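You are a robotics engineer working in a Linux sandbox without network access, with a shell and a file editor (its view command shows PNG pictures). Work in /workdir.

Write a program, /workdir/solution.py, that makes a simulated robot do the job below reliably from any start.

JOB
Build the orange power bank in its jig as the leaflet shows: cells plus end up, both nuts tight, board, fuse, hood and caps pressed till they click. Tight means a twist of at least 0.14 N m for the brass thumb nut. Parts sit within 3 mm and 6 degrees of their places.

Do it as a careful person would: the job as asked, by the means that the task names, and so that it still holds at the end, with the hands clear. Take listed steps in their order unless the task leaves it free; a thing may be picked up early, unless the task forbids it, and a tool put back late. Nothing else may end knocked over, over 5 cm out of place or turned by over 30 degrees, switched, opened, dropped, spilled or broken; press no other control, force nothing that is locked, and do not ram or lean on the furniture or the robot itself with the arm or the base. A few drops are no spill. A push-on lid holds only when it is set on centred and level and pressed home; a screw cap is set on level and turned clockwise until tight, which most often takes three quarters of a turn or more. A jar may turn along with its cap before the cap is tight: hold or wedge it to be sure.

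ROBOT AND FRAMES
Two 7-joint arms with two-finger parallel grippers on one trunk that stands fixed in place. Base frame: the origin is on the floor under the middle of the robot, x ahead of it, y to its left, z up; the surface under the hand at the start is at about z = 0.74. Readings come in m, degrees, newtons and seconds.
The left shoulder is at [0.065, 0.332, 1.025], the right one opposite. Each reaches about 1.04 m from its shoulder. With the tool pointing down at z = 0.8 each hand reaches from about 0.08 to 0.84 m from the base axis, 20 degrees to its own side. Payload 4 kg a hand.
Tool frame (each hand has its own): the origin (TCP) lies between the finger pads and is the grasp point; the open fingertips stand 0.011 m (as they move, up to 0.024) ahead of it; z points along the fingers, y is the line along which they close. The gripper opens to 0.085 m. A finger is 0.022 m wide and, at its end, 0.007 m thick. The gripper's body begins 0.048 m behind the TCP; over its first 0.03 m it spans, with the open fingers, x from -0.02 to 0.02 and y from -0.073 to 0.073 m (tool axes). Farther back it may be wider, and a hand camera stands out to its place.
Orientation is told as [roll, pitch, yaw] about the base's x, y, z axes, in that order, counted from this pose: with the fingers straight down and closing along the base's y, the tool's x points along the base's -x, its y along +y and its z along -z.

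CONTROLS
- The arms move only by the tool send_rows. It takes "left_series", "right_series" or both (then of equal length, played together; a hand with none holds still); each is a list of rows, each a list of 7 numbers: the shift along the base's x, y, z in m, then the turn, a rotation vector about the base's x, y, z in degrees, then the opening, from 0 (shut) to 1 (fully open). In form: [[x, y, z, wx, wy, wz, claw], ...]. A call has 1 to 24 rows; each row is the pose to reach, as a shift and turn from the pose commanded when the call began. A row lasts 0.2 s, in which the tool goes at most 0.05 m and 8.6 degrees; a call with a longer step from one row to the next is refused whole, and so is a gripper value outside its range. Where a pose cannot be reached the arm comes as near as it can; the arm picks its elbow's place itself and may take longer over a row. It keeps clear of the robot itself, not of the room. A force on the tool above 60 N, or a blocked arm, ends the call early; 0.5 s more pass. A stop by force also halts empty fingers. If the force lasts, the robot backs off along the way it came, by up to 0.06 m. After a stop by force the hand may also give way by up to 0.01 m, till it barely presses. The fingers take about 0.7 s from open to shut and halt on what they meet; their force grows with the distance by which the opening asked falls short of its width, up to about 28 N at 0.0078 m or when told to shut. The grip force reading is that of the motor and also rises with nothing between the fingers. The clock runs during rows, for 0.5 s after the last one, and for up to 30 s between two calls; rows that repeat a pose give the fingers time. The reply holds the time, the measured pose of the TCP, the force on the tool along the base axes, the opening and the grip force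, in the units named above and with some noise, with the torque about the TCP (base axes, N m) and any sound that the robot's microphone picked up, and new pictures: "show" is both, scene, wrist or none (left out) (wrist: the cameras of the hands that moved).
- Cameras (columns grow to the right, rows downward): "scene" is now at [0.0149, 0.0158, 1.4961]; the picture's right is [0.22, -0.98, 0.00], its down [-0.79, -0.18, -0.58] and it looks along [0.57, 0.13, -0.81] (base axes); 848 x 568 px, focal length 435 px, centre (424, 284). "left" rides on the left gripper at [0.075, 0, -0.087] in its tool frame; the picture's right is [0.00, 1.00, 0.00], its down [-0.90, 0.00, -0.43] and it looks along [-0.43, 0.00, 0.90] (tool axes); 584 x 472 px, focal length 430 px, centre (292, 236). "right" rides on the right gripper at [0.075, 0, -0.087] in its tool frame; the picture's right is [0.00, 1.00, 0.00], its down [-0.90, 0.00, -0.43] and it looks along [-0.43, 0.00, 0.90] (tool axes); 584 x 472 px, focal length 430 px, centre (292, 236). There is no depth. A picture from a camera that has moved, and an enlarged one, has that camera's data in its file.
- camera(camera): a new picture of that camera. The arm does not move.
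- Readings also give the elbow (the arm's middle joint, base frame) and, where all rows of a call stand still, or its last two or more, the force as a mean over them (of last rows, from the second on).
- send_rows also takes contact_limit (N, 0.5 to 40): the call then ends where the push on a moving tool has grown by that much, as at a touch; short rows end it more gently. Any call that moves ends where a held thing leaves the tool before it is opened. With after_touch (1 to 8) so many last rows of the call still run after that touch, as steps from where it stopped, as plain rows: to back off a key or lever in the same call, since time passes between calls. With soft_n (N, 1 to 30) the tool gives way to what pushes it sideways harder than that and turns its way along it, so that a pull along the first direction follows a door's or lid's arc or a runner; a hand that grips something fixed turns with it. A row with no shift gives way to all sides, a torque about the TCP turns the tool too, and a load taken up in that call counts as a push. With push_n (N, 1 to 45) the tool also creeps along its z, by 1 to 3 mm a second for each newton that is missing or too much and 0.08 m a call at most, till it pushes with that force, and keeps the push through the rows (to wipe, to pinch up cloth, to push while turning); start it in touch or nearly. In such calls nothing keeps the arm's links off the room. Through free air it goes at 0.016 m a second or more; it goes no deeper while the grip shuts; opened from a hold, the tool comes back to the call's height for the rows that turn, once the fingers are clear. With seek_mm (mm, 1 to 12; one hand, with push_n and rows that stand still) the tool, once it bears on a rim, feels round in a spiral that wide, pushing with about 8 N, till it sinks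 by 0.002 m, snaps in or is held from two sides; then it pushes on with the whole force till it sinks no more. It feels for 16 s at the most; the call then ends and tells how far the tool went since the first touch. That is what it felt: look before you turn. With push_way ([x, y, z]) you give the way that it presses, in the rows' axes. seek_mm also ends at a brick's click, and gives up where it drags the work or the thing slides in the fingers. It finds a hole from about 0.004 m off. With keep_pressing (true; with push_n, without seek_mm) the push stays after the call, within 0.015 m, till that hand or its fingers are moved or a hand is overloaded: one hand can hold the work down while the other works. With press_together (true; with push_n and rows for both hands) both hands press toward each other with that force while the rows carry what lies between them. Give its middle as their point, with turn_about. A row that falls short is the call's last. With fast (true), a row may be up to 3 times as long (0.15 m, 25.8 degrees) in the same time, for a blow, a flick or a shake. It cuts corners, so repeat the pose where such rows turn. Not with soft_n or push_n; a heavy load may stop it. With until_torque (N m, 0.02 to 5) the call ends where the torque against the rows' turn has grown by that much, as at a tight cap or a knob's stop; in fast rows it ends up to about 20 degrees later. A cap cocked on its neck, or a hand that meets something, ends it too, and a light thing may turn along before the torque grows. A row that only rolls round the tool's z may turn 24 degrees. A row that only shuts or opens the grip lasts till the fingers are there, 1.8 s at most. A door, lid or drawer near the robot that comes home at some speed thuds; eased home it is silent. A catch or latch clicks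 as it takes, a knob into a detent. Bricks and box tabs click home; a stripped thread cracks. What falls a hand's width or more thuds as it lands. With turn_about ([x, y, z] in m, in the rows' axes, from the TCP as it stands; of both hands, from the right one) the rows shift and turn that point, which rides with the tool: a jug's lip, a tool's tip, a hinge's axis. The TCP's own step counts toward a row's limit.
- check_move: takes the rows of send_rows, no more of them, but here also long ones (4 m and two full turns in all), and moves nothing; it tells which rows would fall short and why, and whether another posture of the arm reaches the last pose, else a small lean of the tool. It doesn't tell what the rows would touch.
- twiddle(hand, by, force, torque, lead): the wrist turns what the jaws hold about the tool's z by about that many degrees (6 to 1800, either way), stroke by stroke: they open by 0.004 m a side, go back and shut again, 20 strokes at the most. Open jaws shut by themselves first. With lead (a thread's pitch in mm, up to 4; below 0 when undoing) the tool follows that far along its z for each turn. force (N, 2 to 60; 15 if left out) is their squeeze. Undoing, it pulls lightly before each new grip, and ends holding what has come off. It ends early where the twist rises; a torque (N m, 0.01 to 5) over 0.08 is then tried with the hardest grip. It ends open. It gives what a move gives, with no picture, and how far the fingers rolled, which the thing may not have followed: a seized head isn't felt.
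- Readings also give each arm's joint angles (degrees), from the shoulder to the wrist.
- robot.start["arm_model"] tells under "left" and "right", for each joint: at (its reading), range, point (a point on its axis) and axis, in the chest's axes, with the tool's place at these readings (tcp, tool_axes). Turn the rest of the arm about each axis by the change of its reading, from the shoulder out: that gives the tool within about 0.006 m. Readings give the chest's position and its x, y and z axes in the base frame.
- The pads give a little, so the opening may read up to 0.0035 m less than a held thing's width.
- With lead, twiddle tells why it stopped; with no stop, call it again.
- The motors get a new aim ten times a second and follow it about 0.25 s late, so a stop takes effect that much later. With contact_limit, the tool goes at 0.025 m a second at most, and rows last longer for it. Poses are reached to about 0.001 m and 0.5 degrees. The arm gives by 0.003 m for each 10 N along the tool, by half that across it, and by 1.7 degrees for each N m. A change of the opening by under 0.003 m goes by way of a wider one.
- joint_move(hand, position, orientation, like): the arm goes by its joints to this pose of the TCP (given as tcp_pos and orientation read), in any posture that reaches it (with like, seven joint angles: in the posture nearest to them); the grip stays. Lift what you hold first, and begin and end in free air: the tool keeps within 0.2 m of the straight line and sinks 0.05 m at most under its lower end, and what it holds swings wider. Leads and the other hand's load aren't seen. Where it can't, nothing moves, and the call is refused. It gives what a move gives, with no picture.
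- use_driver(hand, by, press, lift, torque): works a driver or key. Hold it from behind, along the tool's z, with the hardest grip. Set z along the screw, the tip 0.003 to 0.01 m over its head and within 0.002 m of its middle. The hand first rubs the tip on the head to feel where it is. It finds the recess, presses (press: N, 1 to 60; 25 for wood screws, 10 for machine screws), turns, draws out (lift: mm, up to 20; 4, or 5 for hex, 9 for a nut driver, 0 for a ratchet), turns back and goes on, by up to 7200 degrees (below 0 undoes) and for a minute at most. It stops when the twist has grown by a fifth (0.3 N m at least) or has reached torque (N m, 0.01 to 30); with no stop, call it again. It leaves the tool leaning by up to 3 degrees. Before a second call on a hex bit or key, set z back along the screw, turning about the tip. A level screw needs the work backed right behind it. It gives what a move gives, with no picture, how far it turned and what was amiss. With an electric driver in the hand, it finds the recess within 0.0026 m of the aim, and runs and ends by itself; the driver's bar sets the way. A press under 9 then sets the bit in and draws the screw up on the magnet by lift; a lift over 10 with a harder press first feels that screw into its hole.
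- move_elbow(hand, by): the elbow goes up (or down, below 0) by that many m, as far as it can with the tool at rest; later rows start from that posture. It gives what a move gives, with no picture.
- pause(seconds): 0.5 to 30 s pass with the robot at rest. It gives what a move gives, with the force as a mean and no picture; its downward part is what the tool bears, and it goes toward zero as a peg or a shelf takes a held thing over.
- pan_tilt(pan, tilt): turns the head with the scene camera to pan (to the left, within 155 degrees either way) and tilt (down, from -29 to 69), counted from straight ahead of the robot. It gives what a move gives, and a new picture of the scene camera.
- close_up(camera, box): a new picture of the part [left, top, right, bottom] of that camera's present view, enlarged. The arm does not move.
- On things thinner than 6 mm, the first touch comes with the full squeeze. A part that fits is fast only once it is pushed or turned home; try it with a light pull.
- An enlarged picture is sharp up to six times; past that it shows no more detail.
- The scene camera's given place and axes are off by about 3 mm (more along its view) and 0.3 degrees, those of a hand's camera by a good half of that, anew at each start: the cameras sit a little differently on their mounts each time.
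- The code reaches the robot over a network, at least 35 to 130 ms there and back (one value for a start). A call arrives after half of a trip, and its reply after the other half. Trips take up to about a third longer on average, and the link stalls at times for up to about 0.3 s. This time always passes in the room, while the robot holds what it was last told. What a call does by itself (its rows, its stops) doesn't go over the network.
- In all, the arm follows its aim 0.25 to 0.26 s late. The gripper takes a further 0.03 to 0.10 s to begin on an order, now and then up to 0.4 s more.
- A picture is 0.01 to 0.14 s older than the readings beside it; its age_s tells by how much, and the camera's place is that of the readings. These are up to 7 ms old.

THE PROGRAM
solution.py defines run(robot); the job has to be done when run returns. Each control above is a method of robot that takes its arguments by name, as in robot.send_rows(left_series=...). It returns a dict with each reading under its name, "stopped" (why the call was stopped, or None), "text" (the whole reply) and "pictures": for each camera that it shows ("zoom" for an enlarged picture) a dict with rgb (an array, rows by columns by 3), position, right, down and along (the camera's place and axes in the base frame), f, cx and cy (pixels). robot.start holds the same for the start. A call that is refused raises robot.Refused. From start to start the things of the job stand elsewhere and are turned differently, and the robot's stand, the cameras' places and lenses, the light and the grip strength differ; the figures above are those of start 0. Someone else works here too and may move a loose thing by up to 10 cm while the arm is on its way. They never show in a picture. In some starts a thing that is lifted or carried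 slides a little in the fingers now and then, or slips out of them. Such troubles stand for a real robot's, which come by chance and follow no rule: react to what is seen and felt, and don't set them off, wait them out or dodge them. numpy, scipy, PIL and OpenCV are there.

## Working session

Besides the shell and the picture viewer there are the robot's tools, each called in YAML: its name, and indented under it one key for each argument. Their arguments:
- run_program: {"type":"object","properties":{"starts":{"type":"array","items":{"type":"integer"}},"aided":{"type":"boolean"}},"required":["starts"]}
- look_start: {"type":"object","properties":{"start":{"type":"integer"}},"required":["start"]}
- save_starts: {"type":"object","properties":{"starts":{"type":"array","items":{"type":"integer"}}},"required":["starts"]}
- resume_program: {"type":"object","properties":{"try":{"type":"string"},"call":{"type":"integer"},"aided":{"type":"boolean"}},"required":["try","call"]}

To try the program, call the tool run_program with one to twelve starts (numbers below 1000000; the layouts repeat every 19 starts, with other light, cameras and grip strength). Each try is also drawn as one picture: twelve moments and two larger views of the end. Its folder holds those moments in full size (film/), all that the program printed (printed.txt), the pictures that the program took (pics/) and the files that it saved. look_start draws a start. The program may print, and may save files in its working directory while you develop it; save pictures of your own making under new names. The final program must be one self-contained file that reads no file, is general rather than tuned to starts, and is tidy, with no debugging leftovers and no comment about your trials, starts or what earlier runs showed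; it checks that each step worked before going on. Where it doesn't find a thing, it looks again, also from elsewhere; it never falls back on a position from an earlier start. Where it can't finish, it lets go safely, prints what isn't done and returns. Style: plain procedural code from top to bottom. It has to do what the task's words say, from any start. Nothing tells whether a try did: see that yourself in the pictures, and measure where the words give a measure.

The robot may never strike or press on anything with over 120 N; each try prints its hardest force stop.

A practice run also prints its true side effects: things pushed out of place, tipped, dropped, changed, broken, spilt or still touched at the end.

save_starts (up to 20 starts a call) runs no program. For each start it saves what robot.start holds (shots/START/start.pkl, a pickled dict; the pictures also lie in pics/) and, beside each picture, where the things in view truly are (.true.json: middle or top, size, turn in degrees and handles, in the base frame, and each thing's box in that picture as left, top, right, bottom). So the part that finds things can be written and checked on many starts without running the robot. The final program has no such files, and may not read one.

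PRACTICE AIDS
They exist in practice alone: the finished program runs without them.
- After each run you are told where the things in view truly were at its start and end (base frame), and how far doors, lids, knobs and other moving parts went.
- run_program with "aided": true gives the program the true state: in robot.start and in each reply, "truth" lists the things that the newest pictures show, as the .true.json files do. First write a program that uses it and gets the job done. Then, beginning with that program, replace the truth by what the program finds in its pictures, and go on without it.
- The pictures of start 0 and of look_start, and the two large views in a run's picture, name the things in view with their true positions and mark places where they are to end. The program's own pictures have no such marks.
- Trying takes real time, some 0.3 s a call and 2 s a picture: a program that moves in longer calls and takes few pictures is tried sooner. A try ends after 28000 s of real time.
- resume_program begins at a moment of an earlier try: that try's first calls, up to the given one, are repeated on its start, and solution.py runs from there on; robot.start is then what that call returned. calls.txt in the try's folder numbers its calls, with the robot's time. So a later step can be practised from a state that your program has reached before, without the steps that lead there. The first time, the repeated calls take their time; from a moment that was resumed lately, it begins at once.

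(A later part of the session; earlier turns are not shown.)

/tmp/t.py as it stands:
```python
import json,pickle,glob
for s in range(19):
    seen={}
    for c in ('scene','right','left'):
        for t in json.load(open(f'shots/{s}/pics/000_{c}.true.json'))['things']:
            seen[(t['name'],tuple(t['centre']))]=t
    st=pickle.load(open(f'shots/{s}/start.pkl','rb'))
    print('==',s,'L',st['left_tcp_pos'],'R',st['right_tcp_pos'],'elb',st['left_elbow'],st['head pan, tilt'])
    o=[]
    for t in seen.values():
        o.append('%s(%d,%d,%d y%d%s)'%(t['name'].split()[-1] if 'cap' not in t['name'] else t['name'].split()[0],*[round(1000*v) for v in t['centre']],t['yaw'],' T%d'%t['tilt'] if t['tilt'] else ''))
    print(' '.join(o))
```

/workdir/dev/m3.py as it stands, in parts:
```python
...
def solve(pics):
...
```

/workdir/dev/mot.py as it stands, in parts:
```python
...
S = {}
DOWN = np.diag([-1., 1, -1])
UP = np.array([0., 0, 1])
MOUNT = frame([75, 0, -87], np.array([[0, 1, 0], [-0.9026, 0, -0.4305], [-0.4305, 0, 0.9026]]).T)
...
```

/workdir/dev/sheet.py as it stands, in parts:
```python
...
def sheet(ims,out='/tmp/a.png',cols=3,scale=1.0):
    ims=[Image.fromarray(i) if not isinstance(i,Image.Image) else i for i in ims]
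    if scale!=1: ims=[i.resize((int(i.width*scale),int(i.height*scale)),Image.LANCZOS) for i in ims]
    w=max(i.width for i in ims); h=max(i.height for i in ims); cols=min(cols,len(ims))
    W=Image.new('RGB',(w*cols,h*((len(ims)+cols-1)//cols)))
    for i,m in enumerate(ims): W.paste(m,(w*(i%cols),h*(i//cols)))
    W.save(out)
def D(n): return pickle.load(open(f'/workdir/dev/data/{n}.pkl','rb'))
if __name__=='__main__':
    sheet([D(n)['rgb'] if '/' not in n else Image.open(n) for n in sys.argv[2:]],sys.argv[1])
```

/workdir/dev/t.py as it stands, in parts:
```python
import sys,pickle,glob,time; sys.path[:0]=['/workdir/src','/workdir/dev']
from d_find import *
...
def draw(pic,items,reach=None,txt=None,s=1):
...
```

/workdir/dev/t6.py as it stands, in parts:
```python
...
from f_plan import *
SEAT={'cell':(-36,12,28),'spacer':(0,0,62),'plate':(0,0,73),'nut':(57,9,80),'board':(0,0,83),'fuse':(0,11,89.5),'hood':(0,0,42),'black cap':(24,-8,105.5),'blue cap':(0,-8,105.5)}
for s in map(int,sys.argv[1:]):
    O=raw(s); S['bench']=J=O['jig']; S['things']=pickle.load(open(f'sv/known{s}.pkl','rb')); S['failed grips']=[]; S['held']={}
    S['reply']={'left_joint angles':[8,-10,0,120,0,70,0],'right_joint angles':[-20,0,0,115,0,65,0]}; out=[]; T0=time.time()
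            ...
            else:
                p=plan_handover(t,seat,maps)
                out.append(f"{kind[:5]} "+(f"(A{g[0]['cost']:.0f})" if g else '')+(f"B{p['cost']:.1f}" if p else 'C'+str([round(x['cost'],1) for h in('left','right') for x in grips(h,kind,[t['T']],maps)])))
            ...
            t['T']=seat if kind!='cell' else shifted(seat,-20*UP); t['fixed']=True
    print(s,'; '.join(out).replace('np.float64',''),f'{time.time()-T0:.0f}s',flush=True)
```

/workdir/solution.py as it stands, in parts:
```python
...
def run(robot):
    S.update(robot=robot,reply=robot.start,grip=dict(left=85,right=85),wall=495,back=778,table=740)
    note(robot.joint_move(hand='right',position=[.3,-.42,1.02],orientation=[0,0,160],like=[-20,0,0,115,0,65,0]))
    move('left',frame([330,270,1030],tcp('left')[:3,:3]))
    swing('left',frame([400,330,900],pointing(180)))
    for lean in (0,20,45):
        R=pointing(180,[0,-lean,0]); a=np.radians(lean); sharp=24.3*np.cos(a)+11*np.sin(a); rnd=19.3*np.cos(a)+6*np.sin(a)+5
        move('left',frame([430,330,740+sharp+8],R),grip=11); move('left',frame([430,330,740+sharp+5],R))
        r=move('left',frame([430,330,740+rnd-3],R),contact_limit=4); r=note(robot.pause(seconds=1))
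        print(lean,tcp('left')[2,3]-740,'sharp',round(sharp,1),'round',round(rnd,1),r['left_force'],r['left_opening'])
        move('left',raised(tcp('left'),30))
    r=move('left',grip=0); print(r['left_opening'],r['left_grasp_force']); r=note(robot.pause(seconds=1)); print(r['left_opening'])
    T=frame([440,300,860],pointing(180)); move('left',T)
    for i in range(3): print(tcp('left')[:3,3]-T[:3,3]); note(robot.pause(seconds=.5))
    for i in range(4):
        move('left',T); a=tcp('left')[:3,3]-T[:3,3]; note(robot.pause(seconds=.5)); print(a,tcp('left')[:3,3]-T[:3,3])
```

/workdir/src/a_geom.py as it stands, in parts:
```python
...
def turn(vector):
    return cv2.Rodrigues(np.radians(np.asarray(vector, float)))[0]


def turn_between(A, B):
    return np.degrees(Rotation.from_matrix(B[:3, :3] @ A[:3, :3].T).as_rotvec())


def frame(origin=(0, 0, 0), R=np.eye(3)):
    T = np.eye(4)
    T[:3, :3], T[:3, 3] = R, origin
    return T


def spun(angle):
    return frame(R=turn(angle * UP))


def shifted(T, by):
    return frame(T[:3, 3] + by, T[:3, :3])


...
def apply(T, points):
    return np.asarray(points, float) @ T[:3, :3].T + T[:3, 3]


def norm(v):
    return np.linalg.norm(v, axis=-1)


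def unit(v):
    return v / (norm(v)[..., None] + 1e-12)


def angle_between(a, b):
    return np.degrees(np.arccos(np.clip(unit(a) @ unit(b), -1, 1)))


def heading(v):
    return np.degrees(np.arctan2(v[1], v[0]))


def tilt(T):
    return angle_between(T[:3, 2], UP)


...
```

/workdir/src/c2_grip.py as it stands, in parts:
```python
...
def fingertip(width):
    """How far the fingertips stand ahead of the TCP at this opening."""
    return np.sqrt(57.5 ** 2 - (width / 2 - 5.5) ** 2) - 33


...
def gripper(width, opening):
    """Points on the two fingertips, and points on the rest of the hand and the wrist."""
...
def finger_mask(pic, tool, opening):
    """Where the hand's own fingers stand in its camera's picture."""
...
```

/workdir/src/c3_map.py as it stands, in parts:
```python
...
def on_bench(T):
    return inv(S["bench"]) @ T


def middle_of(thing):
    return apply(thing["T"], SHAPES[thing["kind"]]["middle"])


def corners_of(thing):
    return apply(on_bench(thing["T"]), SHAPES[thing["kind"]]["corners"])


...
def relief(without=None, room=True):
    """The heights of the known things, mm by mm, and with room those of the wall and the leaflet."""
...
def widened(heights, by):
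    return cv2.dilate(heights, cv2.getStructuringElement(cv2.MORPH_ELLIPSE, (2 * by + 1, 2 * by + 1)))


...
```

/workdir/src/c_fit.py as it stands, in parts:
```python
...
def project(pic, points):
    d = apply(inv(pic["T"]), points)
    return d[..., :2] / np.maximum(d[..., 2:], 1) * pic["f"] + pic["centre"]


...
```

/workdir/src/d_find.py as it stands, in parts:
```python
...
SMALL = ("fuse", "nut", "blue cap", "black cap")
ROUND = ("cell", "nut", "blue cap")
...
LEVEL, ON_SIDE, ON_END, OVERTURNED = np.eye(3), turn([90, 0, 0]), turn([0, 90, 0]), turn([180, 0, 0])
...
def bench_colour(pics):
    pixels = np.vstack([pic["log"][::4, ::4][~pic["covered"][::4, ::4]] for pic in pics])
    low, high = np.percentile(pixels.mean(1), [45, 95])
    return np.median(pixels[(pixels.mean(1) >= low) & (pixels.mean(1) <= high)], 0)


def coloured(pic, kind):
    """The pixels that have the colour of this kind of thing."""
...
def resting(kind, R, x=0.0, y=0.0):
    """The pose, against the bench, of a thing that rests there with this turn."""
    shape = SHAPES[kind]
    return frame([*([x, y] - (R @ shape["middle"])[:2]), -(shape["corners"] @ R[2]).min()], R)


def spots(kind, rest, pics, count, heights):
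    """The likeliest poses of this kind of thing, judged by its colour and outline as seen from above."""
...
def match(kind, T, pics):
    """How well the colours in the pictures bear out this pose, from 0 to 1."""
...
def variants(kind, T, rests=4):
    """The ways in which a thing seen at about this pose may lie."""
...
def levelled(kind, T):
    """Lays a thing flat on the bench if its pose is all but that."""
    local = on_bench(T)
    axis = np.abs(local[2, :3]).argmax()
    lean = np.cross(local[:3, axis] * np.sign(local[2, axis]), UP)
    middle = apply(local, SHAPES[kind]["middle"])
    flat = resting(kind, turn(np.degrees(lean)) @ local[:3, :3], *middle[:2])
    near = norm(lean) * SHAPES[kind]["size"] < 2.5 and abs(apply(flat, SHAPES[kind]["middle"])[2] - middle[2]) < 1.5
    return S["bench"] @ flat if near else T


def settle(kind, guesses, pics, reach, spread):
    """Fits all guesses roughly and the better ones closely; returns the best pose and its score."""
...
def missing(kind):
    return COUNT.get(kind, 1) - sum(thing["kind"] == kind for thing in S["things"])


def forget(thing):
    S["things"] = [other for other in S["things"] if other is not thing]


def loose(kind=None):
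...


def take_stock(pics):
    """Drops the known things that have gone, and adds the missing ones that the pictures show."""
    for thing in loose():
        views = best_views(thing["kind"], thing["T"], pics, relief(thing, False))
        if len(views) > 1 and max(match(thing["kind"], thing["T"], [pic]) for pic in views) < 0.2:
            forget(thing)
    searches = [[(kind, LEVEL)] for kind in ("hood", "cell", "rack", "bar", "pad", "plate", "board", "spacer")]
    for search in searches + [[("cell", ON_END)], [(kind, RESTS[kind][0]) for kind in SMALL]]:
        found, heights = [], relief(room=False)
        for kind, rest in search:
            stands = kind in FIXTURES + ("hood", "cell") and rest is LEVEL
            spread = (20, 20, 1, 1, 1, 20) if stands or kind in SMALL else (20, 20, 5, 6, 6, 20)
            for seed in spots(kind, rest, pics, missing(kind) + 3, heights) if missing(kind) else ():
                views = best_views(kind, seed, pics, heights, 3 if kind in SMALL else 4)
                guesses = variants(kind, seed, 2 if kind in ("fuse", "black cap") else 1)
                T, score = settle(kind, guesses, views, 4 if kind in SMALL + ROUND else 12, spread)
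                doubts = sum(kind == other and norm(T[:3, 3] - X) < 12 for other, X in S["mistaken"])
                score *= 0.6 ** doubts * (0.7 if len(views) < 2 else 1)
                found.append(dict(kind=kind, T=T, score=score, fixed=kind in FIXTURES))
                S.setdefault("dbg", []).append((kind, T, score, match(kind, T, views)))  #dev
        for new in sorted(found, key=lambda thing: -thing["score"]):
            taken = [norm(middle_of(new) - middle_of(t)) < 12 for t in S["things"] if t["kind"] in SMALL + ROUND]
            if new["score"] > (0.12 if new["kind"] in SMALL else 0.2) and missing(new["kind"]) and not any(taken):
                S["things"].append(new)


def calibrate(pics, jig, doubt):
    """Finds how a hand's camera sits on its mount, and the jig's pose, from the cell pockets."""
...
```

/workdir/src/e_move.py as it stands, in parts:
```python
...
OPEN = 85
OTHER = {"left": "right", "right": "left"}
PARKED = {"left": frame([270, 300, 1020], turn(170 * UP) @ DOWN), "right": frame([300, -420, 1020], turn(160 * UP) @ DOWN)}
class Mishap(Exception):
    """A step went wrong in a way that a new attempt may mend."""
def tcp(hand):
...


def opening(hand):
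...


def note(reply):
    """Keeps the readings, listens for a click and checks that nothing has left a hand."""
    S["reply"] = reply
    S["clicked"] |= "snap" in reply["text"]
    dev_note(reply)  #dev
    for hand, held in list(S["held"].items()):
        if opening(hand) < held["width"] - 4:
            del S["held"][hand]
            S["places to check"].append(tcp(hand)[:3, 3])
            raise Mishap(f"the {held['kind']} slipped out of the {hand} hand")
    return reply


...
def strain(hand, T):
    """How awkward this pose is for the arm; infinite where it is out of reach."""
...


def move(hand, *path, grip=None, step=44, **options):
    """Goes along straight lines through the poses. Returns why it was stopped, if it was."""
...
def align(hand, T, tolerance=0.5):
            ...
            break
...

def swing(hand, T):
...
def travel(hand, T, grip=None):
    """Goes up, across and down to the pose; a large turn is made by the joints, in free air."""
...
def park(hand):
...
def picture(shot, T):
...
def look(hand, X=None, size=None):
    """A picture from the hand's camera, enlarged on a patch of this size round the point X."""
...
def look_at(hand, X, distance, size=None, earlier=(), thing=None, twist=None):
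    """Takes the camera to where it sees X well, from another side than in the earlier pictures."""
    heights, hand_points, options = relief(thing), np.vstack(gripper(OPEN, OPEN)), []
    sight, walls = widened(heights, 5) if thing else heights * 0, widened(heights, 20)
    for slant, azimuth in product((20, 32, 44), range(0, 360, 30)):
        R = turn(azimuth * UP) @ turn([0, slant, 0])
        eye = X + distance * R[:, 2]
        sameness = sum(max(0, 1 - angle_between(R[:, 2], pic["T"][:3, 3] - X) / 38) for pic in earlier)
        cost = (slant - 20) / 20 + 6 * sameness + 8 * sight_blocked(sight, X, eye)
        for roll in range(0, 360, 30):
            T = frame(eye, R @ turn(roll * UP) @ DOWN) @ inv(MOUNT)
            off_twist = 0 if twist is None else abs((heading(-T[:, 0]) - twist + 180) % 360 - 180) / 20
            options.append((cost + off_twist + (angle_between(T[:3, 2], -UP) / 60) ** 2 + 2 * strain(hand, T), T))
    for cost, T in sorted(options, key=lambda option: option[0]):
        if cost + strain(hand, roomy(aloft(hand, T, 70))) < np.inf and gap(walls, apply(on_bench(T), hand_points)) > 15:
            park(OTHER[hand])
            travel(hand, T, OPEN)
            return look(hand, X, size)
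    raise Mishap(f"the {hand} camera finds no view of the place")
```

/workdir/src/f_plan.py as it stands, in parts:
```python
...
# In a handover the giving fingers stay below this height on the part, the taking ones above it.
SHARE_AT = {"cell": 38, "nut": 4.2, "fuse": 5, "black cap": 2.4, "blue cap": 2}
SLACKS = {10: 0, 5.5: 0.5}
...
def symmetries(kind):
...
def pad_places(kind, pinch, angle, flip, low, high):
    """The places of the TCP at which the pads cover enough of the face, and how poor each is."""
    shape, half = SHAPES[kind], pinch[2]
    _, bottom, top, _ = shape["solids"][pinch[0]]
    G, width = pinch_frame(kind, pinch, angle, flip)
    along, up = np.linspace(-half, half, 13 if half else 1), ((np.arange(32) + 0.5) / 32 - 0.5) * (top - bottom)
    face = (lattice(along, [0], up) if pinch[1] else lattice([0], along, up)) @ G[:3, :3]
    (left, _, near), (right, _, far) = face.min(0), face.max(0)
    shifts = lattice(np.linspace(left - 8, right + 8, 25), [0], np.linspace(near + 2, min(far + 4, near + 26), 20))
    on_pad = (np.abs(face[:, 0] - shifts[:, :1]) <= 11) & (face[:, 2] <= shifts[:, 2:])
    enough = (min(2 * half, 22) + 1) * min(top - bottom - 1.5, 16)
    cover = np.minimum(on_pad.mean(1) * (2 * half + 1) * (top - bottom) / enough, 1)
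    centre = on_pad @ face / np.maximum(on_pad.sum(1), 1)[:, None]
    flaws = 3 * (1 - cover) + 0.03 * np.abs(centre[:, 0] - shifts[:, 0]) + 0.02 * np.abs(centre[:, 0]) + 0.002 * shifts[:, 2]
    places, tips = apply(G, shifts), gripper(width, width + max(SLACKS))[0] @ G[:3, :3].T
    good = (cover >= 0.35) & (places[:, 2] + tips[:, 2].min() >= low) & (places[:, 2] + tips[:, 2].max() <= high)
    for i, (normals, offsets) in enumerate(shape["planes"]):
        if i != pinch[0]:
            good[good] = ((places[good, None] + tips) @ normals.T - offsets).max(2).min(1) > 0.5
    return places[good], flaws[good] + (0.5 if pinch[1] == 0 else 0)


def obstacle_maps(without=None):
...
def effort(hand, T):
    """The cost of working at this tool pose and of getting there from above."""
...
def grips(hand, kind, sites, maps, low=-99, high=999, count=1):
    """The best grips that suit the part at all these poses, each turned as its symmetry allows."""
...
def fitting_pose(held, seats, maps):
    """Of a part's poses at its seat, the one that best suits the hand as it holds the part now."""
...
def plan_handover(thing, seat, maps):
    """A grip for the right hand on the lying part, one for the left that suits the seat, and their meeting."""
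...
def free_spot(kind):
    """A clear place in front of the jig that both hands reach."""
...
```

```bash
cd /workdir/src; python - <<'E'
p='f_plan.py'; s=open(p).read()
s=s.replace('"fuse": 5,','"fuse": 5.3,').replace('cover >= 0.35','cover >= 0.27').replace('right + 8, 25)','right + 8, 33)')
open(p,'w').write(s)
p='d_find.py'; s=open(p).read()
s=s.replace('''    """Lays a thing flat on the bench if its pose is all but that."""
    local = on_bench(T)
''','''    """Lays a thing flat on the bench if its pose is all but that."""
    T = shifted(T, -UP * min(0, apply(on_bench(T), SHAPES[kind]["corners"])[:, 2].min()))
    local = on_bench(T)
''')
open(p,'w').write(s)
p='e_move.py'; s=open(p).read()
s=s.replace("widened(heights, 20)\n","np.maximum(widened(heights, 20), 55)\n")
open(p,'w').write(s)
E
cat > g_survey.py <<'E'
from f_plan import *  #dev
# ---------------------------------------------------------------- getting to know the bench

SEARCH_AREA = frame([565, 205, 740], turn(-90 * UP))
STILL = [0.01] * 6


def jig_candidates(pan):
    """Where the head's camera sees something like the jig, the likeliest first."""
    shot = note(S["robot"].pan_tilt(pan=pan, tilt=54))["pictures"]["scene"]
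    centre = np.array([shot["cx"], shot["cy"]])
    half = 0.44 * shot["f"] * centre / centre[0]
    shot = S["robot"].close_up(camera="scene", box=[*(centre - half).tolist(), *(centre + half).tolist()])["pictures"]["zoom"]
    axes = Rotation.from_matrix(np.c_[shot["right"], shot["down"], shot["along"]]).as_matrix()
    pics = [picture(shot, frame(1000 * np.array(shot["position"]), axes))]
    S.update(bench=SEARCH_AREA, things=[], ground=bench_colour(pics))
    fits = [settle("jig", [T], pics, 12, (20, 20, 2, 1, 1, 20)) for T in spots("jig", LEVEL, pics, 4, relief(room=False))]
    return [frame([*T[:2, 3], SEARCH_AREA[2, 3]]) @ spun(heading(T[:, 0]) % 180 - 180)
            for T, score in sorted(fits, key=lambda r: -r[1]) if score > 0.15]


def calibrate_hand(hand, doubt):
    """Looks at the empty jig from four sides. Returns its pose, or None if it isn't the jig."""
    S["mount"][hand], pics = MOUNT, []
    for x, twist in ((-60, 180), (60, 180), (0, 110), (0, 280)):
        pics.append(look_at(hand, apply(S["bench"], [x / 6, 0, 48]), 210, 160, pics[-2:], twist=twist))
    fix, jig, share = calibrate(pics, S["bench"], doubt)
    dev_print("cal", hand, f"{share:.2f}", jig[:3, 3], S["cal"][:6])  #dev
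    S["mount"][hand] = MOUNT @ fix
    return jig if share > 0.55 else None


def find_jig():
    for pan in (15, 0, 30):
        for T in jig_candidates(pan)[:2]:
            S.update(bench=T, things=[dict(kind="jig", T=T, fixed=True)])
            jig = calibrate_hand("left", 8)
            if jig is not None:
                S.update(bench=jig, things=[dict(kind="jig", T=jig, fixed=True)])
                if calibrate_hand("right", 0) is not None:
                    return
        park("right")
        park("left")
    raise Mishap("the jig was not found")


def sweep():
    """Looks over the whole bench, each time with the camera turned another way."""
    twist, shift = ((180, 0), (100, 40), (260, -40))[S["sweeps"] % 3]
    S["sweeps"] += 1
    columns = (-240, -60, 120, 300)
    places = [(x + shift, y, 0) for y, way in ((-180, 1), (-30, -1), (125, 1)) for x in columns[::way]]
    pics = [look_at("left", apply(S["bench"], place), 330, twist=twist) for place in places]
    S["ground"] = bench_colour(pics)
    take_stock(pics)
    dev_stock(pics)  #dev


def look_around(X):
    x, y, _ = apply(inv(S["bench"]), X)
    X, pics = apply(S["bench"], [np.clip(x, -260, 320), np.clip(y, -220, 150), 0]), []
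    for _ in range(3):
        pics.append(look_at("left", X, 320, earlier=pics))
    take_stock(pics)
    dev_stock(pics)  #dev


def colour_centre(kind, X, pics):
    """Where the lines of sight cross that go through the patches of this kind's colour nearest to X."""
    A, b = 0.001 * np.eye(3), 0.001 * X
    for pic in pics:
        _, _, stats, centres = cv2.connectedComponentsWithStats(np.uint8(coloured(pic, kind) & ~pic["covered"]))
        scale = pic["f"] / norm(X - pic["T"][:3, 3])
        centres = centres[1:][stats[1:, cv2.CC_STAT_AREA] > 50 * scale ** 2]
        if len(centres):
            uv = centres[norm(centres - project(pic, X)).argmin()]
            ray = pic["T"][:3, :3] @ unit(np.r_[uv - pic["centre"], pic["f"]])
            across = np.eye(3) - np.outer(ray, ray)
            A, b = A + across, b + across @ pic["T"][:3, 3]
    return np.linalg.solve(A, b)


def inspect(thing):
    """Measures a thing's pose from close by. Forgets the thing if it isn't there."""
    kind, X, pics = thing["kind"], middle_of(thing), []
    size = SHAPES[kind]["size"]
    for _ in range(2):
        pics.append(look_at("left", X, 230 + size / 4, size + 40, pics, thing))
    guesses = variants(kind, thing["T"])
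    if kind in SMALL and 2 < norm(shift := colour_centre(kind, X, pics) - X) < 20:
        guesses += variants(kind, shifted(thing["T"], shift))
    spread = (8, 8, 8, 20, 20, 20) if kind in SMALL else (10, 10, 5, 6, 6, 20)
    T, score = settle(kind, guesses, pics, 4 if kind in SMALL + ROUND else 8, spread)
    dev_show("inspect", kind, T, pics, f"{score:.2f}")  #dev
    if score < 0.27:
        forget(thing)
        S["mistaken"].append((kind, thing["T"][:3, 3]))
        S["places to check"].append(X)
        return False
    thing.update(T=levelled(kind, T), pics=pics)
    return True


def locate(kind):
    """A loose part of this kind, measured from close by."""
    for _ in range(6):
        while S["places to check"]:
            look_around(S["places to check"].pop())
        if not loose(kind):
            sweep()
        parts = sorted(loose(kind), key=lambda thing: (thing.get("tries", 0), -thing["score"]))
        if parts and inspect(parts[0]):
            return parts[0]
    raise Mishap(f"no {kind} was found")

E
cat > h_handle.py <<'E'
from g_survey import *  #dev
# ---------------------------------------------------------------- picking up, handing over, putting down

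def feel(hand, T, limit):
    """Goes slowly to the pose, unless it touches something first. Returns how far it fell short."""
    move(hand, T, step=2.5, contact_limit=limit)
    return norm((tcp(hand) - T)[:3, 3])


def backed_off(T, by):
    return T @ frame([0, 0, -by])


def close_on(hand, kind, T, grip):
    """Shuts the fingers on the part at T and tells whether they hold it."""
    move(hand, grip=0)
    if not -3.8 < opening(hand) - grip["width"] < 2.5:
        move(hand, grip=grip["opening"])
        return False
    G = grip["tool"]
    error = (inv(G) @ inv(T) @ tcp(hand))[:3, 3] * (1, 0, 1)
    S["held"][hand] = dict(kind=kind, offset=inv(G @ frame(error)), width=grip["width"], lay=T)
    return True


def let_go(hand, width):
    held = S["held"].pop(hand)
    move(hand, grip=width)
    return held


def pick(hand, thing, grip):
    kind, shape = thing["kind"], SHAPES[thing["kind"]]
    planned = thing["T"] @ grip["tool"]
    S["failed grips"].append(planned)
    thing["tries"] = thing.get("tries", 0) + 1
    dev_print("pick", hand, kind, f"cost {grip['cost']:.1f} lean {angle_between(planned[:3, 2], -UP):.0f} open {grip['opening']:.0f}")  #dev
    park(OTHER[hand])
    travel(hand, shifted(backed_off(planned, 55), 20 * UP), grip["opening"] + 25)
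    pic = look(hand, middle_of(thing), shape["size"] + 30)
    T = levelled(kind, fit(shape, thing["T"], thing.pop("pics") + [pic], (2, 1.5, 1, 0.7), (1, 1, 1, 2, 2, 2))[0])
    share = fit(shape, T, [pic], [1.2], STILL)[1]
    dev_show("hover", kind, T, [pic], f"{share:.2f}")  #dev
    if share < 0.18:
        raise Mishap(f"the {kind} is no longer where it was")
    tool = T @ grip["tool"]
    upward = unit(UP - tool[:3, 1] * tool[2, 1])
    lowest = apply(tool, gripper(grip["width"], grip["opening"])[0])[:, 2].min()
    above = shifted(tool, upward * (apply(T, shape["corners"])[:, 2].max() + 8 - lowest))
    move(hand, shifted(above, 15 * UP), above, grip=grip["opening"])
    align(hand, above, 0.7)
    short = feel(hand, tool, 5)
    if 0.8 < short < 2.5:
        short = feel(hand, tool, 4)
    dev_print("  short", (tcp(hand) - tool)[:3, 3])  #dev
    if short > 2.5 or not close_on(hand, kind, T, grip):
        move(hand, above)
        S["places to check"].append(middle_of(thing))
        raise Mishap(f"the fingers did not get hold of the {kind}")
    forget(thing)
    if feel(hand, shifted(tcp(hand), 20 * UP), 14) > 5:
        let_go(hand, grip["opening"])
        S["places to check"].append(middle_of(thing))
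        raise Mishap(f"the {kind} does not come free")
    S["failed grips"].pop()


def measure_held(hand, other_hand=None):
    """Finds how the part sits between the fingers: it may have shifted or turned on the pads."""
    held = S["held"][hand]
    shape = SHAPES[held["kind"]]
    X = apply(tcp(hand) @ held["offset"], shape["middle"])
    pics = [look(each, X, shape["size"] + 20) for each in (hand, other_hand) if each]
    tool, pads = tcp(hand), frame([0, 0, fingertip(held["width"]) - 4])
    guess = tool @ held["offset"]
    starts = [tool @ pads @ frame([x, 0, 0], turn([0, angle, 0])) @ inv(pads) @ held["offset"]
              for x, angle in ((0, 0), (0, -12), (0, 12), (-4, 0), (4, 0))]
    spread = (3, 0.3, 2 if other_hand else 0.6, 0.7, 8, 0.7)
    fits = [fit(shape, T, pics, (3, 2, 1.5, 1, 0.7, 0.5), spread, guess, tool[:3, :3]) for T in starts]
    T, share = fits[np.argmax([share + 0.03 * (i == 0) for i, (_, share) in enumerate(fits)])]
    dev_show("held", held["kind"], T, pics, f"{share:.2f} " + str((apply(inv(tool) @ T, shape["middle"]) - apply(held["offset"], shape["middle"])).round(1)) + str((turn_between(guess, T) @ tool[:3, :3]).round(1)))  #dev
    if share > 0.15:
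        held["offset"] = inv(tool) @ T


def hand_over(plan, seat):
    """The right hand holds the part up, and the left hand takes it by its top."""
    held, take = S["held"]["right"], plan["take"]
    travel("right", plan["meeting"] @ inv(held["offset"]))
    try:
        travel("left", backed_off(tcp("right") @ held["offset"] @ take["tool"], 70), take["width"] + 25)
        measure_held("right", "left")
        tool = tcp("right") @ held["offset"] @ take["tool"]
        move("left", backed_off(tool, 25), grip=take["width"] + 10)
        align("left", backed_off(tool, 25))
        if 0.8 < feel("left", tool, 4) < 3:
            feel("left", tool, 4)
        dev_print("  handover", (inv(tool) @ tcp("left"))[:3, 3])  #dev
        if norm((tcp("left") - tool)[:3, 3]) > 2.5 or not close_on("left", held["kind"], tcp("right") @ held["offset"], take):
            raise Mishap(f"the left hand could not take the {held['kind']}")
        S["held"]["left"]["lay"] = seat
        let_go("right", held["width"] + 12)
    finally:
        for hand in sorted(OTHER, key=lambda hand: hand in S["held"]):
            move(hand, backed_off(tcp(hand), 60))
    park("right")


def put_down(hand):
    """Sets what the hand holds on a clear place of the bench."""
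    held = S["held"][hand]
    kind, G, spot = held["kind"], inv(held["offset"]), free_spot(held["kind"])
    poses = [S["bench"] @ resting(kind, turn(yaw * UP) @ held["lay"][:3, :3], *spot) for yaw in range(0, 360, 30)]
    P = min(poses, key=lambda P: effort(hand, P @ G))
    park(OTHER[hand])
    travel(hand, shifted(P @ G, 25 * UP))
    feel(hand, shifted(P @ G, -6 * UP), 3)
    let_go(hand, held["width"] + 16)
    S["things"].append(dict(kind=kind, T=P, score=1, fixed=False))
    move(hand, shifted(tcp(hand), 50 * UP))


def move_aside(thing):
    """Carries a thing to a clear place with the hand that gets at it best; False if neither does."""
    maps = obstacle_maps(thing)
    options = [(grip, hand) for hand in OTHER for grip in grips(hand, thing["kind"], [thing["T"]], maps)]
    if options:
        grip, hand = min(options, key=lambda option: option[0]["cost"])
        pick(hand, thing, grip)
        S["failed grips"].append(thing["T"] @ grip["tool"])
        put_down(hand)
    return bool(options)


def lies_on(other, thing):
    corners, p = SHAPES[thing["kind"]]["corners"], apply(inv(thing["T"]), middle_of(other))
    inside = (p > corners.min(0) - (2, 2, 0)).all() and (p < corners.max(0) + (2, 2, 20)).all()
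    return inside and middle_of(other)[2] > apply(thing["T"], [*p[:2], 2])[2] and other is not thing


def fetch(kind, seat):
    """Brings a part of this kind into the left hand, gripped so that it can be fitted."""
    for _ in range(6):
        thing = locate(kind)
        riders = [other for other in loose() if kind not in SMALL and lies_on(other, thing)]
        if riders and (not inspect(riders[0]) or not lies_on(riders[0], thing) or move_aside(riders[0])):
            continue
        maps = obstacle_maps(thing)
        direct = grips("left", kind, [thing["T"], shifted(seat, -0.5 * UP)], maps)
        cost = direct[0]["cost"] if direct else np.inf
        plan = plan_handover(thing, seat, maps) if cost > 5 else None
        dev_print("plan", kind, f"direct {cost:.1f}", plan and f"handover {plan['cost']:.1f}")  #dev
        if plan and (plan["cost"] < cost + 1 or cost > 7):
            pick("right", thing, plan["give"])
            return hand_over(plan, seat)
        if cost < 7:
            return pick("left", thing, direct[0])
        if not move_aside(thing):
            others = [other for other in loose() if other is not thing]
            nearest = min(others, key=lambda other: cdist(corners_of(other), corners_of(thing)).min(), default=None)
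            if nearest is None or cdist(corners_of(nearest), corners_of(thing)).min() > 60:
                raise Mishap(f"there is no room to grip the {kind}")
            if inspect(nearest):
                move_aside(nearest)
    raise Mishap(f"the {kind} could not be gripped for fitting")

E
cat > i_job.py <<'E'
from h_handle import *  #dev
# ---------------------------------------------------------------- fitting the parts

# The leaflet's steps: each part, and where in the jig its bottom is when the fingers let go of it.
STEPS = ([("cell", (*p, 28)) for p in POCKETS] + [("spacer", (0, 0, 62)), ("plate", (0, 0, 73))]
         + [("nut", (*p, 80)) for p in STUDS] + [("board", (0, 0, 83)), ("fuse", (0, 11, 89.5)), ("hood", (0, 0, 42))]
         + [("black cap", (*p, 105.5)) for p in PORTS] + [("blue cap", (0, -8, 105.5))])
# How far above that height a part first meets something if it is off its place, and how far it sinks afterwards.
ENTRY = {"cell": 20, "spacer": 20.5, "plate": 9.5, "nut": 2.5, "board": 5.5, "fuse": 4.5, "hood": 60,
         "black cap": 4, "blue cap": 4}
SINKS = {"cell": 20, "nut": 5.4}
# The parts that click, and the spot on each where a finger may press.
CLICKS = {"board": (0, 11, 6.5), "fuse": (0, 0, 11.5), "hood": (0, 12, 63), "black cap": (0, 0, 8), "blue cap": (0, 0, 7.5)}
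PROBES = [(0, 0), (1, 0), (-1, 0), (0, 0.9), (0, -0.9), (2, 0), (-2, 0), (1.2, 1), (-1.2, -1), (1.2, -1), (-1.2, 1)]


def push_home(kind, tool, start, insist):
    """Lowers the part from the start height. Returns whether it went home, and the height reached."""
    align("left", shifted(tool, start * UP), 0.45)
    if start > 30:
        feel("left", shifted(tool, 9 * UP), 5)
        feel("left", frame([*tool[:2, 3], tcp("left")[2, 3]], tool[:3, :3]), 5)
    S["clicked"] = False
    for limit in (4, 11, 19) if kind in CLICKS else (4, 9):
        feel("left", shifted(tool, -UP * (0 if kind == "cell" else 2.5 + 0.3 * limit)), limit)
        height = (tcp("left") - tool)[2, 3]
        dev_print(f"  push {limit}", (tcp("left") - tool)[:3, 3], S["reply"]["left_force"], S["clicked"])  #dev
        if S["clicked"] if kind in CLICKS else height < min(ENTRY[kind] / 2, 2):
            return True, height
        if height > ENTRY[kind] - 0.7 and not insist:
            break
    return kind in CLICKS and height < 0.8, height


def insert(seat):
    """Puts the held part on its seat, feeling round if it lands on a rim. Returns the opening to let go with."""
    held, maps = S["held"]["left"], obstacle_maps()
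    kind, entry = held["kind"], ENTRY[held["kind"]]
    P, _ = fitting_pose(held, [seat @ spin for spin in symmetries(kind)], maps)
    travel("left", shifted(P @ inv(held["offset"]), (entry + 20) * UP))
    for probes in (PROBES[:1], PROBES):
        measure_held("left")
        P, release = fitting_pose(held, [P], maps)
        tool, start = P @ inv(held["offset"]), entry + 3.5
        sideways = np.c_[np.cross(tool[:3, 1], UP), tool[:3, 1]]
        move("left", shifted(tool, (entry + 20) * UP), shifted(tool, (entry + 6) * UP))
        for i, probe in enumerate(probes):
            home, height = push_home(kind, shifted(tool, sideways @ probe), start, insist=len(probes) > 1 and i == 0)
            if home:
                return release
            start = min(height + 2.5, entry + 6)
            move("left", shifted(tcp("left"), 2.5 * UP))
        if entry + 0.7 < height < entry + 5:
            held["offset"] = inv(tool) @ shifted(P, (entry - height) * UP)
        move("left", shifted(tcp("left"), (entry + 20 - height) * UP))
    raise Mishap(f"the {kind} does not go onto its place")


def press(kind, seat):
    """Presses on a part with the shut fingers until it clicks."""
    tools = [seat @ frame(CLICKS[kind]) @ spun(angle) @ frame([0, 0, fingertip(0)], DOWN) for angle in (0, 180)]
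    tool = min(tools, key=lambda T: effort("left", T))
    travel("left", shifted(tool, 25 * UP), 0)
    align("left", shifted(tool, 12 * UP))
    for limit in (8, 16, 26):
        if not S["clicked"]:
            feel("left", shifted(tool, -UP * (2 + 0.3 * limit)), limit)
    move("left", shifted(tool, 25 * UP))


def tighten(seat):
    """Runs the nut down in strokes that keep the fingers off the pegs beside it, then twists it tight."""
    def tool(angle, stroke):
        return seat @ spun(angle) @ frame([0, 0, max(1.4 - 0.23 * stroke, -1.5) + fingertip(19.6)], DOWN)

    def roll_to(T, **options):
        return move("left", tcp("left"), tcp("left") @ spun(turn_between(tcp("left"), T) @ tcp("left")[:3, 2]), **options)

    middle = min((0, 180), key=lambda angle: strain("left", tool(angle - 42, 0)) + strain("left", tool(angle + 42, 0)))
    travel("left", shifted(tool(middle + 42, 0), 20 * UP), 26)
    align("left", shifted(tool(middle + 42, 0), 16 * UP))
    if feel("left", tool(middle + 42, 0), 5) > 3:
        raise Mishap("the fingers do not get round the nut")
    checks = 0
    for stroke in range(1, 45):
        resists = roll_to(tool(middle - 42, stroke), grip=0, until_torque=0.1)
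        if opening("left") < 16:
            raise Mishap("the nut has left the stud")
        check = resists or stroke > 28
        roll_to(tool(middle + (20 if check else 42), stroke), grip=26)
        move("left", tool(middle + (20 if check else 42), stroke))
        if check:
            checks += stroke > 24
            reply = note(S["robot"].twiddle(hand="left", by=45, force=28, torque=0.2 if checks < 4 else 0.16, lead=0.8))
            dev_print("  twiddle at stroke", stroke, bool(resists))  #dev
            if "rose to the torque" in reply["text"]:
                return
            roll_to(tool(middle + 42, stroke), grip=26)
            move("left", tool(middle + 42, stroke))
    raise Mishap("the nut does not get tight")


def sits_right(kind, P):
    """Looks whether the part is at the pose where it is to end."""
    shape = SHAPES[kind]
    X = apply(P, [0, 0, shape["corners"][:, 2].max()])
    pics = [look_at("left", X, 210, shape["size"] + 20)]
    T, share = fit(shape, P, pics, (2.5, 1.5, 1, 0.7), (2, 2, 1, 3, 3, 3))
    dev_show("seated", kind, T, pics, f"{share:.2f} {(T - P)[:3, 3].round(1)} {turn_between(P, T).round(1)}")  #dev
    return share > 0.2 and norm(apply(T @ inv(P), X) - X) < 2.8


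def fit_part(kind, place):
    seat = S["bench"] @ frame(place)
    fetch(kind, seat)
    let_go("left", insert(seat))
    move("left", shifted(tcp("left"), 30 * UP))
    part = dict(kind=kind, T=seat, score=1, fixed=False)
    S["things"].append(part)
    if kind == "nut":
        tighten(seat)
        move("left", shifted(tcp("left"), 30 * UP))
    if kind in CLICKS and not S["clicked"]:
        press(kind, seat)
    part["T"] = shifted(seat, -SINKS.get(kind, 0) * UP)
    if not (S["clicked"] if kind in CLICKS else sits_right(kind, part["T"])):
        raise Mishap(f"the {kind} is not home")
    part["fixed"] = True


def attempt(step, *arguments):
    """Runs a step and tells whether it went through."""
    try:
        step(*arguments)
        return True
    except (Mishap, S["robot"].Refused) as trouble:
        print(f"Trouble: {trouble}.")
        return False


def empty_hands():
    for hand in list(S["held"]):
        put_down(hand)


def start_up():
    swing("right", PARKED["right"])
    move("left", frame([330, 270, 1030], tcp("left")[:3, :3]))
    swing("left", PARKED["left"])
    find_jig()
    sweep()


def run(robot):
    robot = dev_start(robot)  #dev
    S.update({"robot": robot, "reply": robot.start, "grip": dict(left=OPEN, right=OPEN), "held": {}, "mount": {},
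              "clicked": False, "things": [], "sweeps": 0, "mistaken": [], "places to check": [], "failed grips": []})
    steps = list(STEPS)
    if dev_resume(steps) or attempt(start_up):  #dev
#fin    if attempt(start_up):
        failures = 0
        while steps and failures < 8:
            dev_checkpoint(steps)  #dev
            if attempt(empty_hands) and attempt(fit_part, *steps[0]):
                steps, failures, S["failed grips"] = steps[1:], 0, []
            else:
                failures += 1
    for step, *arguments in ([empty_hands], [park, "right"], [park, "left"]) if S["things"] else ():
        attempt(step, *arguments)
    print("Not done: " + ", ".join(kind for kind, _ in steps) + "." if steps else "The power bank is built.")
    dev_end()  #dev
E
cat > z_dev.py <<'E'


# ================================================================ development helpers
import os, pickle, time, sys
cv2.setNumThreads(1)
np.set_printoptions(precision=1, suppress=True, linewidth=200)
DEV = dict(n=0, calls=0, log=None)
RESUME = None
STOP_AFTER = None


class Counting:
    def __init__(self, robot): self._r = robot
    def __getattr__(self, name):
        a = getattr(self._r, name)
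        if name in ("start", "Refused"): return a
        def call(**kw):
            r = a(**kw); DEV["calls"] += 1; return r
        return call


def dev_start(robot):
    DEV.update(t0=time.time(), log=open("log.txt", "w"))
    os.makedirs("v", exist_ok=True)
    g = globals(); p = print
    def both(*a):
        p(f"[{S['reply']['time_s']:.0f}s]", *a); dev_print("!!", *a)
    g["print"] = both
    return Counting(robot)


def dev_print(*a):
    DEV["log"].write(f"{S['reply']['time_s']:.0f} #{DEV['calls']} " + " ".join(str(x) for x in a) + "\n"); DEV["log"].flush()


def dev_note(reply):
    extra = [l for l in reply["text"].split("\n") if not l.startswith(("time_s", "left_", "right_", "chest", "head pan")) and "joints allow" not in l and "changed by as much" not in l and "torque grew" not in l]
    if extra: dev_print("  >", " | ".join(extra)[:300])


def dev_pic(hand, shot, pic):
    pic["jpg"] = cv2.imencode(".png", shot["rgb"])[1]; pic["tool"] = tcp(hand); pic["op"] = opening(hand)


def dev_pack(pics):
    return [{k: v for k, v in p.items() if k not in ("log", "masks", "covered")} for p in pics]


def dev_state():
    st = {k: v for k, v in S.items() if k not in ("robot", "reply", "dbg")}
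    st["things"] = [{k: v for k, v in t.items() if k != "pics"} for t in S["things"]]
    st["reply"] = {k: v for k, v in S["reply"].items() if k != "pictures"}
    return st


def dev_show(what, kind, T, pics, text):
    DEV["n"] += 1
    L = on_bench(T)
    dev_print(f"  {what} v{DEV['n']}", kind, text, apply(L, SHAPES[kind]["middle"]), f"yaw {heading(L[:, 0]):.1f} tilt {tilt(L):.1f}")
    pickle.dump(dict(what=what, items=[(kind, T)], pics=dev_pack(pics), S=dev_state()), open(f"v/{DEV['n']}.pkl", "wb"))


def dev_stock(pics):
    DEV["n"] += 1
    dev_print(f"stock v{DEV['n']}", "; ".join(f"{t['kind']} {apply(inv(S['bench']), middle_of(t)).round().astype(int)} {t['score']:.2f}" for t in loose() if t["kind"] != "cell"), "missing", {k: missing(k) for k in SHAPES if missing(k)})
    pickle.dump(dict(what="stock", items=[(t["kind"], t["T"]) for t in S["things"]], pics=dev_pack(pics), S=dev_state()), open(f"v/{DEV['n']}.pkl", "wb"))
    S["dbg"] = []


def dev_checkpoint(steps):
    dev_print("==== step", len(STEPS) - len(steps), steps[0][0], f"cpu {time.process_time():.0f}")
    pickle.dump((dev_state(), len(steps)), open(f"v/cp{DEV['calls']}.pkl", "wb"))
    if STOP_AFTER is not None and len(STEPS) - len(steps) > STOP_AFTER:
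        raise SystemExit


def dev_resume(steps):
    if RESUME:
        st, n = pickle.load(open(RESUME, "rb")); st.pop("reply"); S.update(st); del steps[:len(steps) - n]
        DEV["calls"] = int(RESUME.split("cp")[-1][:-4])
    return bool(RESUME)


def dev_end():
    dev_print(f"end real {time.time() - DEV['t0']:.0f} cpu {time.process_time():.0f}")
E
cat > ../build.py <<'E'
import sys,glob,re
final='final' in sys.argv
out=[]
for f in sorted(glob.glob('/workdir/src/[a-y]*.py')):
    ls=open(f).read().rstrip('\n').split('\n')
    ls=[l for l in ls if not re.match(r'from [a-z]\d?_\w+ import \*',l)]
    if final: ls=[l[4:] if l.startswith('#fin') else l for l in ls if not l.endswith('#dev')]
    out.append('\n'.join(ls))
s='\n\n\n'.join(out)+'\n'
if not final:
    s+=open('/workdir/src/z_dev.py').read()
    for a in sys.argv[1:]:
        if '=' in a: s+=a+'\n'
open('/workdir/solution.py','w').write(s); compile(s,'s','exec'); print(len(s.split('\n')),'lines')
E
cd ..; python build.py; cat > dev/v.py <<'E'
import sys,pickle,glob; sys.path[:0]=['/workdir/src','/workdir/dev']
from t import *
from i_job import *
def rundir(r):
    return r if '/' in r else sorted(glob.glob(f'/workdir/runs/*_start{r}' if '_' not in r else f'/workdir/runs/{r.replace("_","_start")}'))[-1]
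def load(r,n):
    d=pickle.load(open(f'{rundir(r)}/v/{n}.pkl','rb')); S.update(d['S']); pics=[]
    for p in d['pics']:
        rgb=cv2.imdecode(p['jpg'],1); q=picture(dict(rgb=rgb,f=p['f'],cx=p['centre'][0],cy=p['centre'][1]),p['T']); q.update(rgb=rgb,tool=p['tool'],op=p['op']); q['covered']=finger_mask(q,p['tool'],p['op']); pics.append(q)
    return d,pics
if __name__=='__main__':
    ims=[]; a=sys.argv[1:]; raw_='raw' in a; a=[x for x in a if x!='raw']
    for x in a:
        r,ns=x.split(':')
        for n in ns.split(','):
            d,pics=load(r,n); ims+=[draw(p,[] if raw_ else d['items'],txt=f'{r} v{n} {d["what"]}') for p in pics]
    cols=4 if len(ims)>6 else 3 if len(ims)>4 else 2 if len(ims) in(2,4) else 3
    sheet(ims,cols=cols,scale=.66 if len(ims)>6 else .8 if len(ims)>2 else 1)
E
cd dev; python t6.py 19 21 26
```

```text
1464 lines
19 nut 2.5 l10; fuse B6.6 13s
21 board 1.8 l3; fuse B6.8; hood 2.2 l21; black 3.1 l10; black B4.4 10s
26 fuse C[(3.0)] 10s
```

run_program:
  starts: [38]

```text
start 38: the program ran to its end; ended at 3285 s after 2086 calls; force stops 0; side effects: press buffer4 was pushed out of place; picture: runs/027_start38/film.png
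truly, at the start (base frame, m): teal cell middle [0.686, 0.39, 0.775], turned -130.0 degrees; teal cell middle [0.686, 0.35, 0.775], turned -93.0 degrees; teal cell middle [0.686, 0.31, 0.775], turned -56.0 degrees; teal cell middle [0.686, 0.27, 0.775], turned -19.0 degrees; teal cell middle [0.63, 0.439, 0.772], turned 158.0 degrees; teal cell middle [0.644, 0.35, 0.775], turned 55.0 degrees; teal cell middle [0.644, 0.31, 0.775], turned 92.0 degrees; teal cell middle [0.644, 0.27, 0.775], turned 129.0 degrees; white cell spacer middle [0.451, -0.019, 0.746], turned -84.0 degrees; red contact plate middle [0.399, 0.218, 0.748], turned -175.0 degrees; brass thumb nut middle [0.738, 0.125, 0.745], turned 82.0 degrees; brass thumb nut middle [0.642, -0.118, 0.745], turned -170.0 degrees; blue control board middle [0.564, 0.338, 0.757], turned -79.0 degrees; yellow fuse middle [0.477, -0.097, 0.743], turned -20.0 degrees; orange hood middle [0.682, -0.002, 0.771], turned -86.0 degrees; blue button cap middle [0.654, 0.14, 0.746], turned -62.0 degrees
truly, at the end (base frame, m): white cell spacer middle [0.54, 0.154, 0.812], turned -90.0 degrees; red contact plate middle [0.54, 0.155, 0.826], turned -90.0 degrees; brass thumb nut middle [0.55, 0.098, 0.829], turned 153.0 degrees; brass thumb nut middle [0.549, 0.212, 0.821], turned -137.0 degrees; blue control board middle [0.564, 0.338, 0.757], turned -79.0 degrees; yellow fuse middle [0.477, -0.097, 0.743], turned -20.0 degrees; orange hood middle [0.682, -0.002, 0.771], turned -86.0 degrees; black dust cap middle [0.539, 0.001, 0.746], turned -174.0 degrees; black dust cap middle [0.659, 0.194, 0.746], turned -148.0 degrees; red press pad middle [0.54, -0.29, 0.744], turned 0.0 degrees; black cell case middle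 [0.54, 0.152, 0.788], turned -90.0 degrees; yellow buffer middle [0.409, 0.025, 0.744], turned -120.0 degrees; blue phone body middle [0.54, -0.62, 0.744], turned 0.0 degrees; red press pad middle [0.54, -0.203, 0.744], turned 0.0 degrees
[907s] Trouble: the left arm was stopped: stopped in row 1 (left hand): the held thing left the tool; the commanded pose is now the measured one.
[1473s] Trouble: the nut does not get tight.
[1557s] Trouble: the nut slipped out of the left hand.
[2055s] Trouble: no nut was found.
[2357s] Trouble: no nut was found.
[2662s] Trouble: no nut was found.
[2970s] Trouble: no nut was found.
[3279s] Trouble: no nut was found.
[3285s] Not done: nut, board, fuse, hood, black cap, black cap, blue cap.
```

```bash
cd /workdir/runs/027_start38; wc -l log.txt; cut -c1-220 log.txt | sed 's/np.float64//g' | head -150 | awk 'NR<24 || NR>78'
```

```text
1460 log.txt
55 #23 cal left 0.94 [539.9 154.8 739.9] [-1.1  0.2 -3.9 -0.  -0.  -0. ]
97 #43 cal right 0.92 [539.9 154.9 739.9] [ 1.3  0.3  0.3 -0.   0.   0. ]
145 #81 stock v1 hood [158 142  30] 0.77; plate [ -63 -141    8] 0.67; board [-184   24   18] 0.66; spacer [174 -90   6] 0.59; black cap [-40 118   5] 0.67; black cap [153  -2   5] 0.66; blue cap [ 15 114   5] 0.57; fuse
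145 #81 ==== step 0 cell cpu 30
180 #92   inspect v2 cell 0.69 [-283.9   90.5   32. ] yaw -21.0 tilt 0.3
180 #92 plan cell direct 1.4 None
180 #92 pick left cell cost 1.4 lean 10 open 28
200 #98   hover v3 cell 0.82 [-283.9   90.6   32.3] yaw -21.6 tilt 0.0
206 #103   short [ 0.5 -0.6 -0.4]
214 #109   held v4 cell 0.69 [-0.   0.1 -0.3][-0.1 -0.4 -0. ] [-34.8  11.7 101.2] yaw -30.1 tilt 0.5
218 #112   push 4 [-0.1 -0.3  0.3] [-0.5, -0.4, -0.7] False
223 #117   seated v5 cell 0.57 [-0.   0.3  0.7] [ 1.  -0.1 -0.3] [-35.8  11.9  40.9] yaw -0.3 tilt 1.0
223 #117 ==== step 1 cell cpu 37
234 #126   inspect v6 cell 0.51 [-192.4  146.9   35.7] yaw 6.9 tilt 4.3
234 #126 plan cell direct 0.2 None
234 #126 pick left cell cost 0.2 lean 4 open 28
240 #129   hover v7 cell 0.52 [-192.5  146.9   35.7] yaw 6.8 tilt 4.4
243 #131   short [-0.2 -0.4  0.2]
251 #137   held v8 cell 0.69 [ 1.7 -0.3 -0.1][ 0.9  1.8 -0. ] [-13.1  12.8 100.8] yaw -0.1 tilt 2.0
256 #140   push 4 [-0.2  0.6  0. ] [-0.2, 0.2, 0.2] False
261 #145   seated v9 cell 0.62 [-0.5 -0.7  0.6] [-1.1  0.5  0.3] [-12.   11.8  40.8] yaw 0.3 tilt 1.2
261 #145 ==== step 2 cell cpu 41
270 #153   inspect v10 cell 0.52 [-192.8  103.5   35.1] yaw 23.9 tilt 3.9
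535 #345 pick left spacer cost 0.6 lean 0 open 59
544 #350   hover v35 spacer 0.92 [173.5 -89.1   5.5] yaw 6.3 tilt 0.0
548 #353   short [ 0.6 -0.2  0.8]
555 #358   held v36 spacer 0.82 [0.4 0.  2.6][ 0.1 -0.7  0. ] [  2.1   0.5 105.9] yaw 0.3 tilt 0.8
562 #364   push 4 [0.7 0.2 0.2] [-0.4, -0.1, -0.3] False
567 #369   seated v37 spacer 0.95 [ 0.6 -0.1 -0.1] [ 0.1 -4.9  0.4] [ 0.1  0.1 67.3] yaw 0.4 tilt 4.9
567 #369 ==== step 9 plate cpu 71
584 #377   inspect v38 plate 0.71 [ -63.1 -140.6    7.8] yaw -84.6 tilt 1.4
584 #377 plan plate direct 0.8 None
584 #377 pick left plate cost 0.8 lean 1 open 24
592 #382   hover v39 plate 0.83 [ -63.1 -140.6    8.4] yaw -84.5 tilt 1.6
597 #385   short [0.7 0.2 0.1]
609 #392   held v40 plate 0.90 [-0.3 -0.5  1. ][ 0.9 -0.4 -0.2] [ -0.6  -0.5 109.2] yaw 0.2 tilt 1.1
614 #396   push 4 [ 0.5 -0.1  0.6] [0.9, 0.0, 1.3] False
618 #401   seated v41 plate 0.88 [ 0.6 -0.2 -1.2] [-0.4  4.8 -0.4] [ 0.2  1.2 79.5] yaw -0.4 tilt 4.8
618 #401 ==== step 10 nut cpu 73
631 #410   inspect v42 nut 0.59 [272.7 101.3   4.7] yaw 90.9 tilt 3.3
631 #410 plan nut direct 1.9 None
631 #410 pick left nut cost 1.9 lean 20 open 30
641 #415   hover v43 nut 0.66 [272.8 101.2   5. ] yaw 90.9 tilt 0.0
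645 #418   short [ 0.1 -0.7 -0.2]
655 #425   held v44 nut 0.52 [-0.1  0.   0.1][ 0.  -8.9 -0. ] [-57.2   9.5 106.5] yaw 135.0 tilt 8.9
661 #431   push 4 [-0.  -0.1 -0.2] [0.1, -1.4, -1.6] False
675 #442   > the left upper arm leant on something, up to 20 N | stops so far: 1 | stopped in row 5 (left hand): the arm was blocked (upper arm on something outside); the commanded pose is now the measured one
677 #443   > the left upper arm leant on something, up to 12 N | stops so far: 1
678 #444   > stops so far: 1
684 #445   > stops so far: 1 | fingers rolled: 45.0 | strokes: 1
684 #445   twiddle at stroke 1 True
685 #446   > stops so far: 1
686 #447   > stops so far: 1
688 #448   > stops so far: 1
690 #449   > stops so far: 1
691 #450   > stops so far: 1
693 #451   > stops so far: 1
695 #452   > stops so far: 1
696 #453   > stops so far: 1
698 #454   > stops so far: 1
700 #455   > stops so far: 1
701 #456   > stops so far: 1
703 #457   > stops so far: 1
705 #458   > stops so far: 1
706 #459   > stops so far: 1
708 #460   > stops so far: 1
710 #461   > stops so far: 1
711 #462   > stops so far: 1
713 #463   > stops so far: 1
715 #464   > stops so far: 1
716 #465   > stops so far: 1
718 #466   > stops so far: 1
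720 #467   > stops so far: 1
720 #468   > stops so far: 1
722 #469   > stops so far: 1
724 #470   > stops so far: 1
725 #471   > stops so far: 1
727 #472   > stops so far: 1
729 #473   > stops so far: 1
730 #474   > stops so far: 1
732 #475   > stops so far: 1
734 #476   > stops so far: 1
735 #477   > stops so far: 1
737 #478   > stops so far: 1
739 #479   > stops so far: 1
740 #480   > stops so far: 1
742 #481   > stops so far: 1
744 #482   > stops so far: 1
745 #483   > stops so far: 1
747 #484   > stops so far: 1
749 #485   > stops so far: 1
750 #486   > stops so far: 1
752 #487   > stops so far: 1
754 #488   > stops so far: 1
755 #489   > stops so far: 1
```

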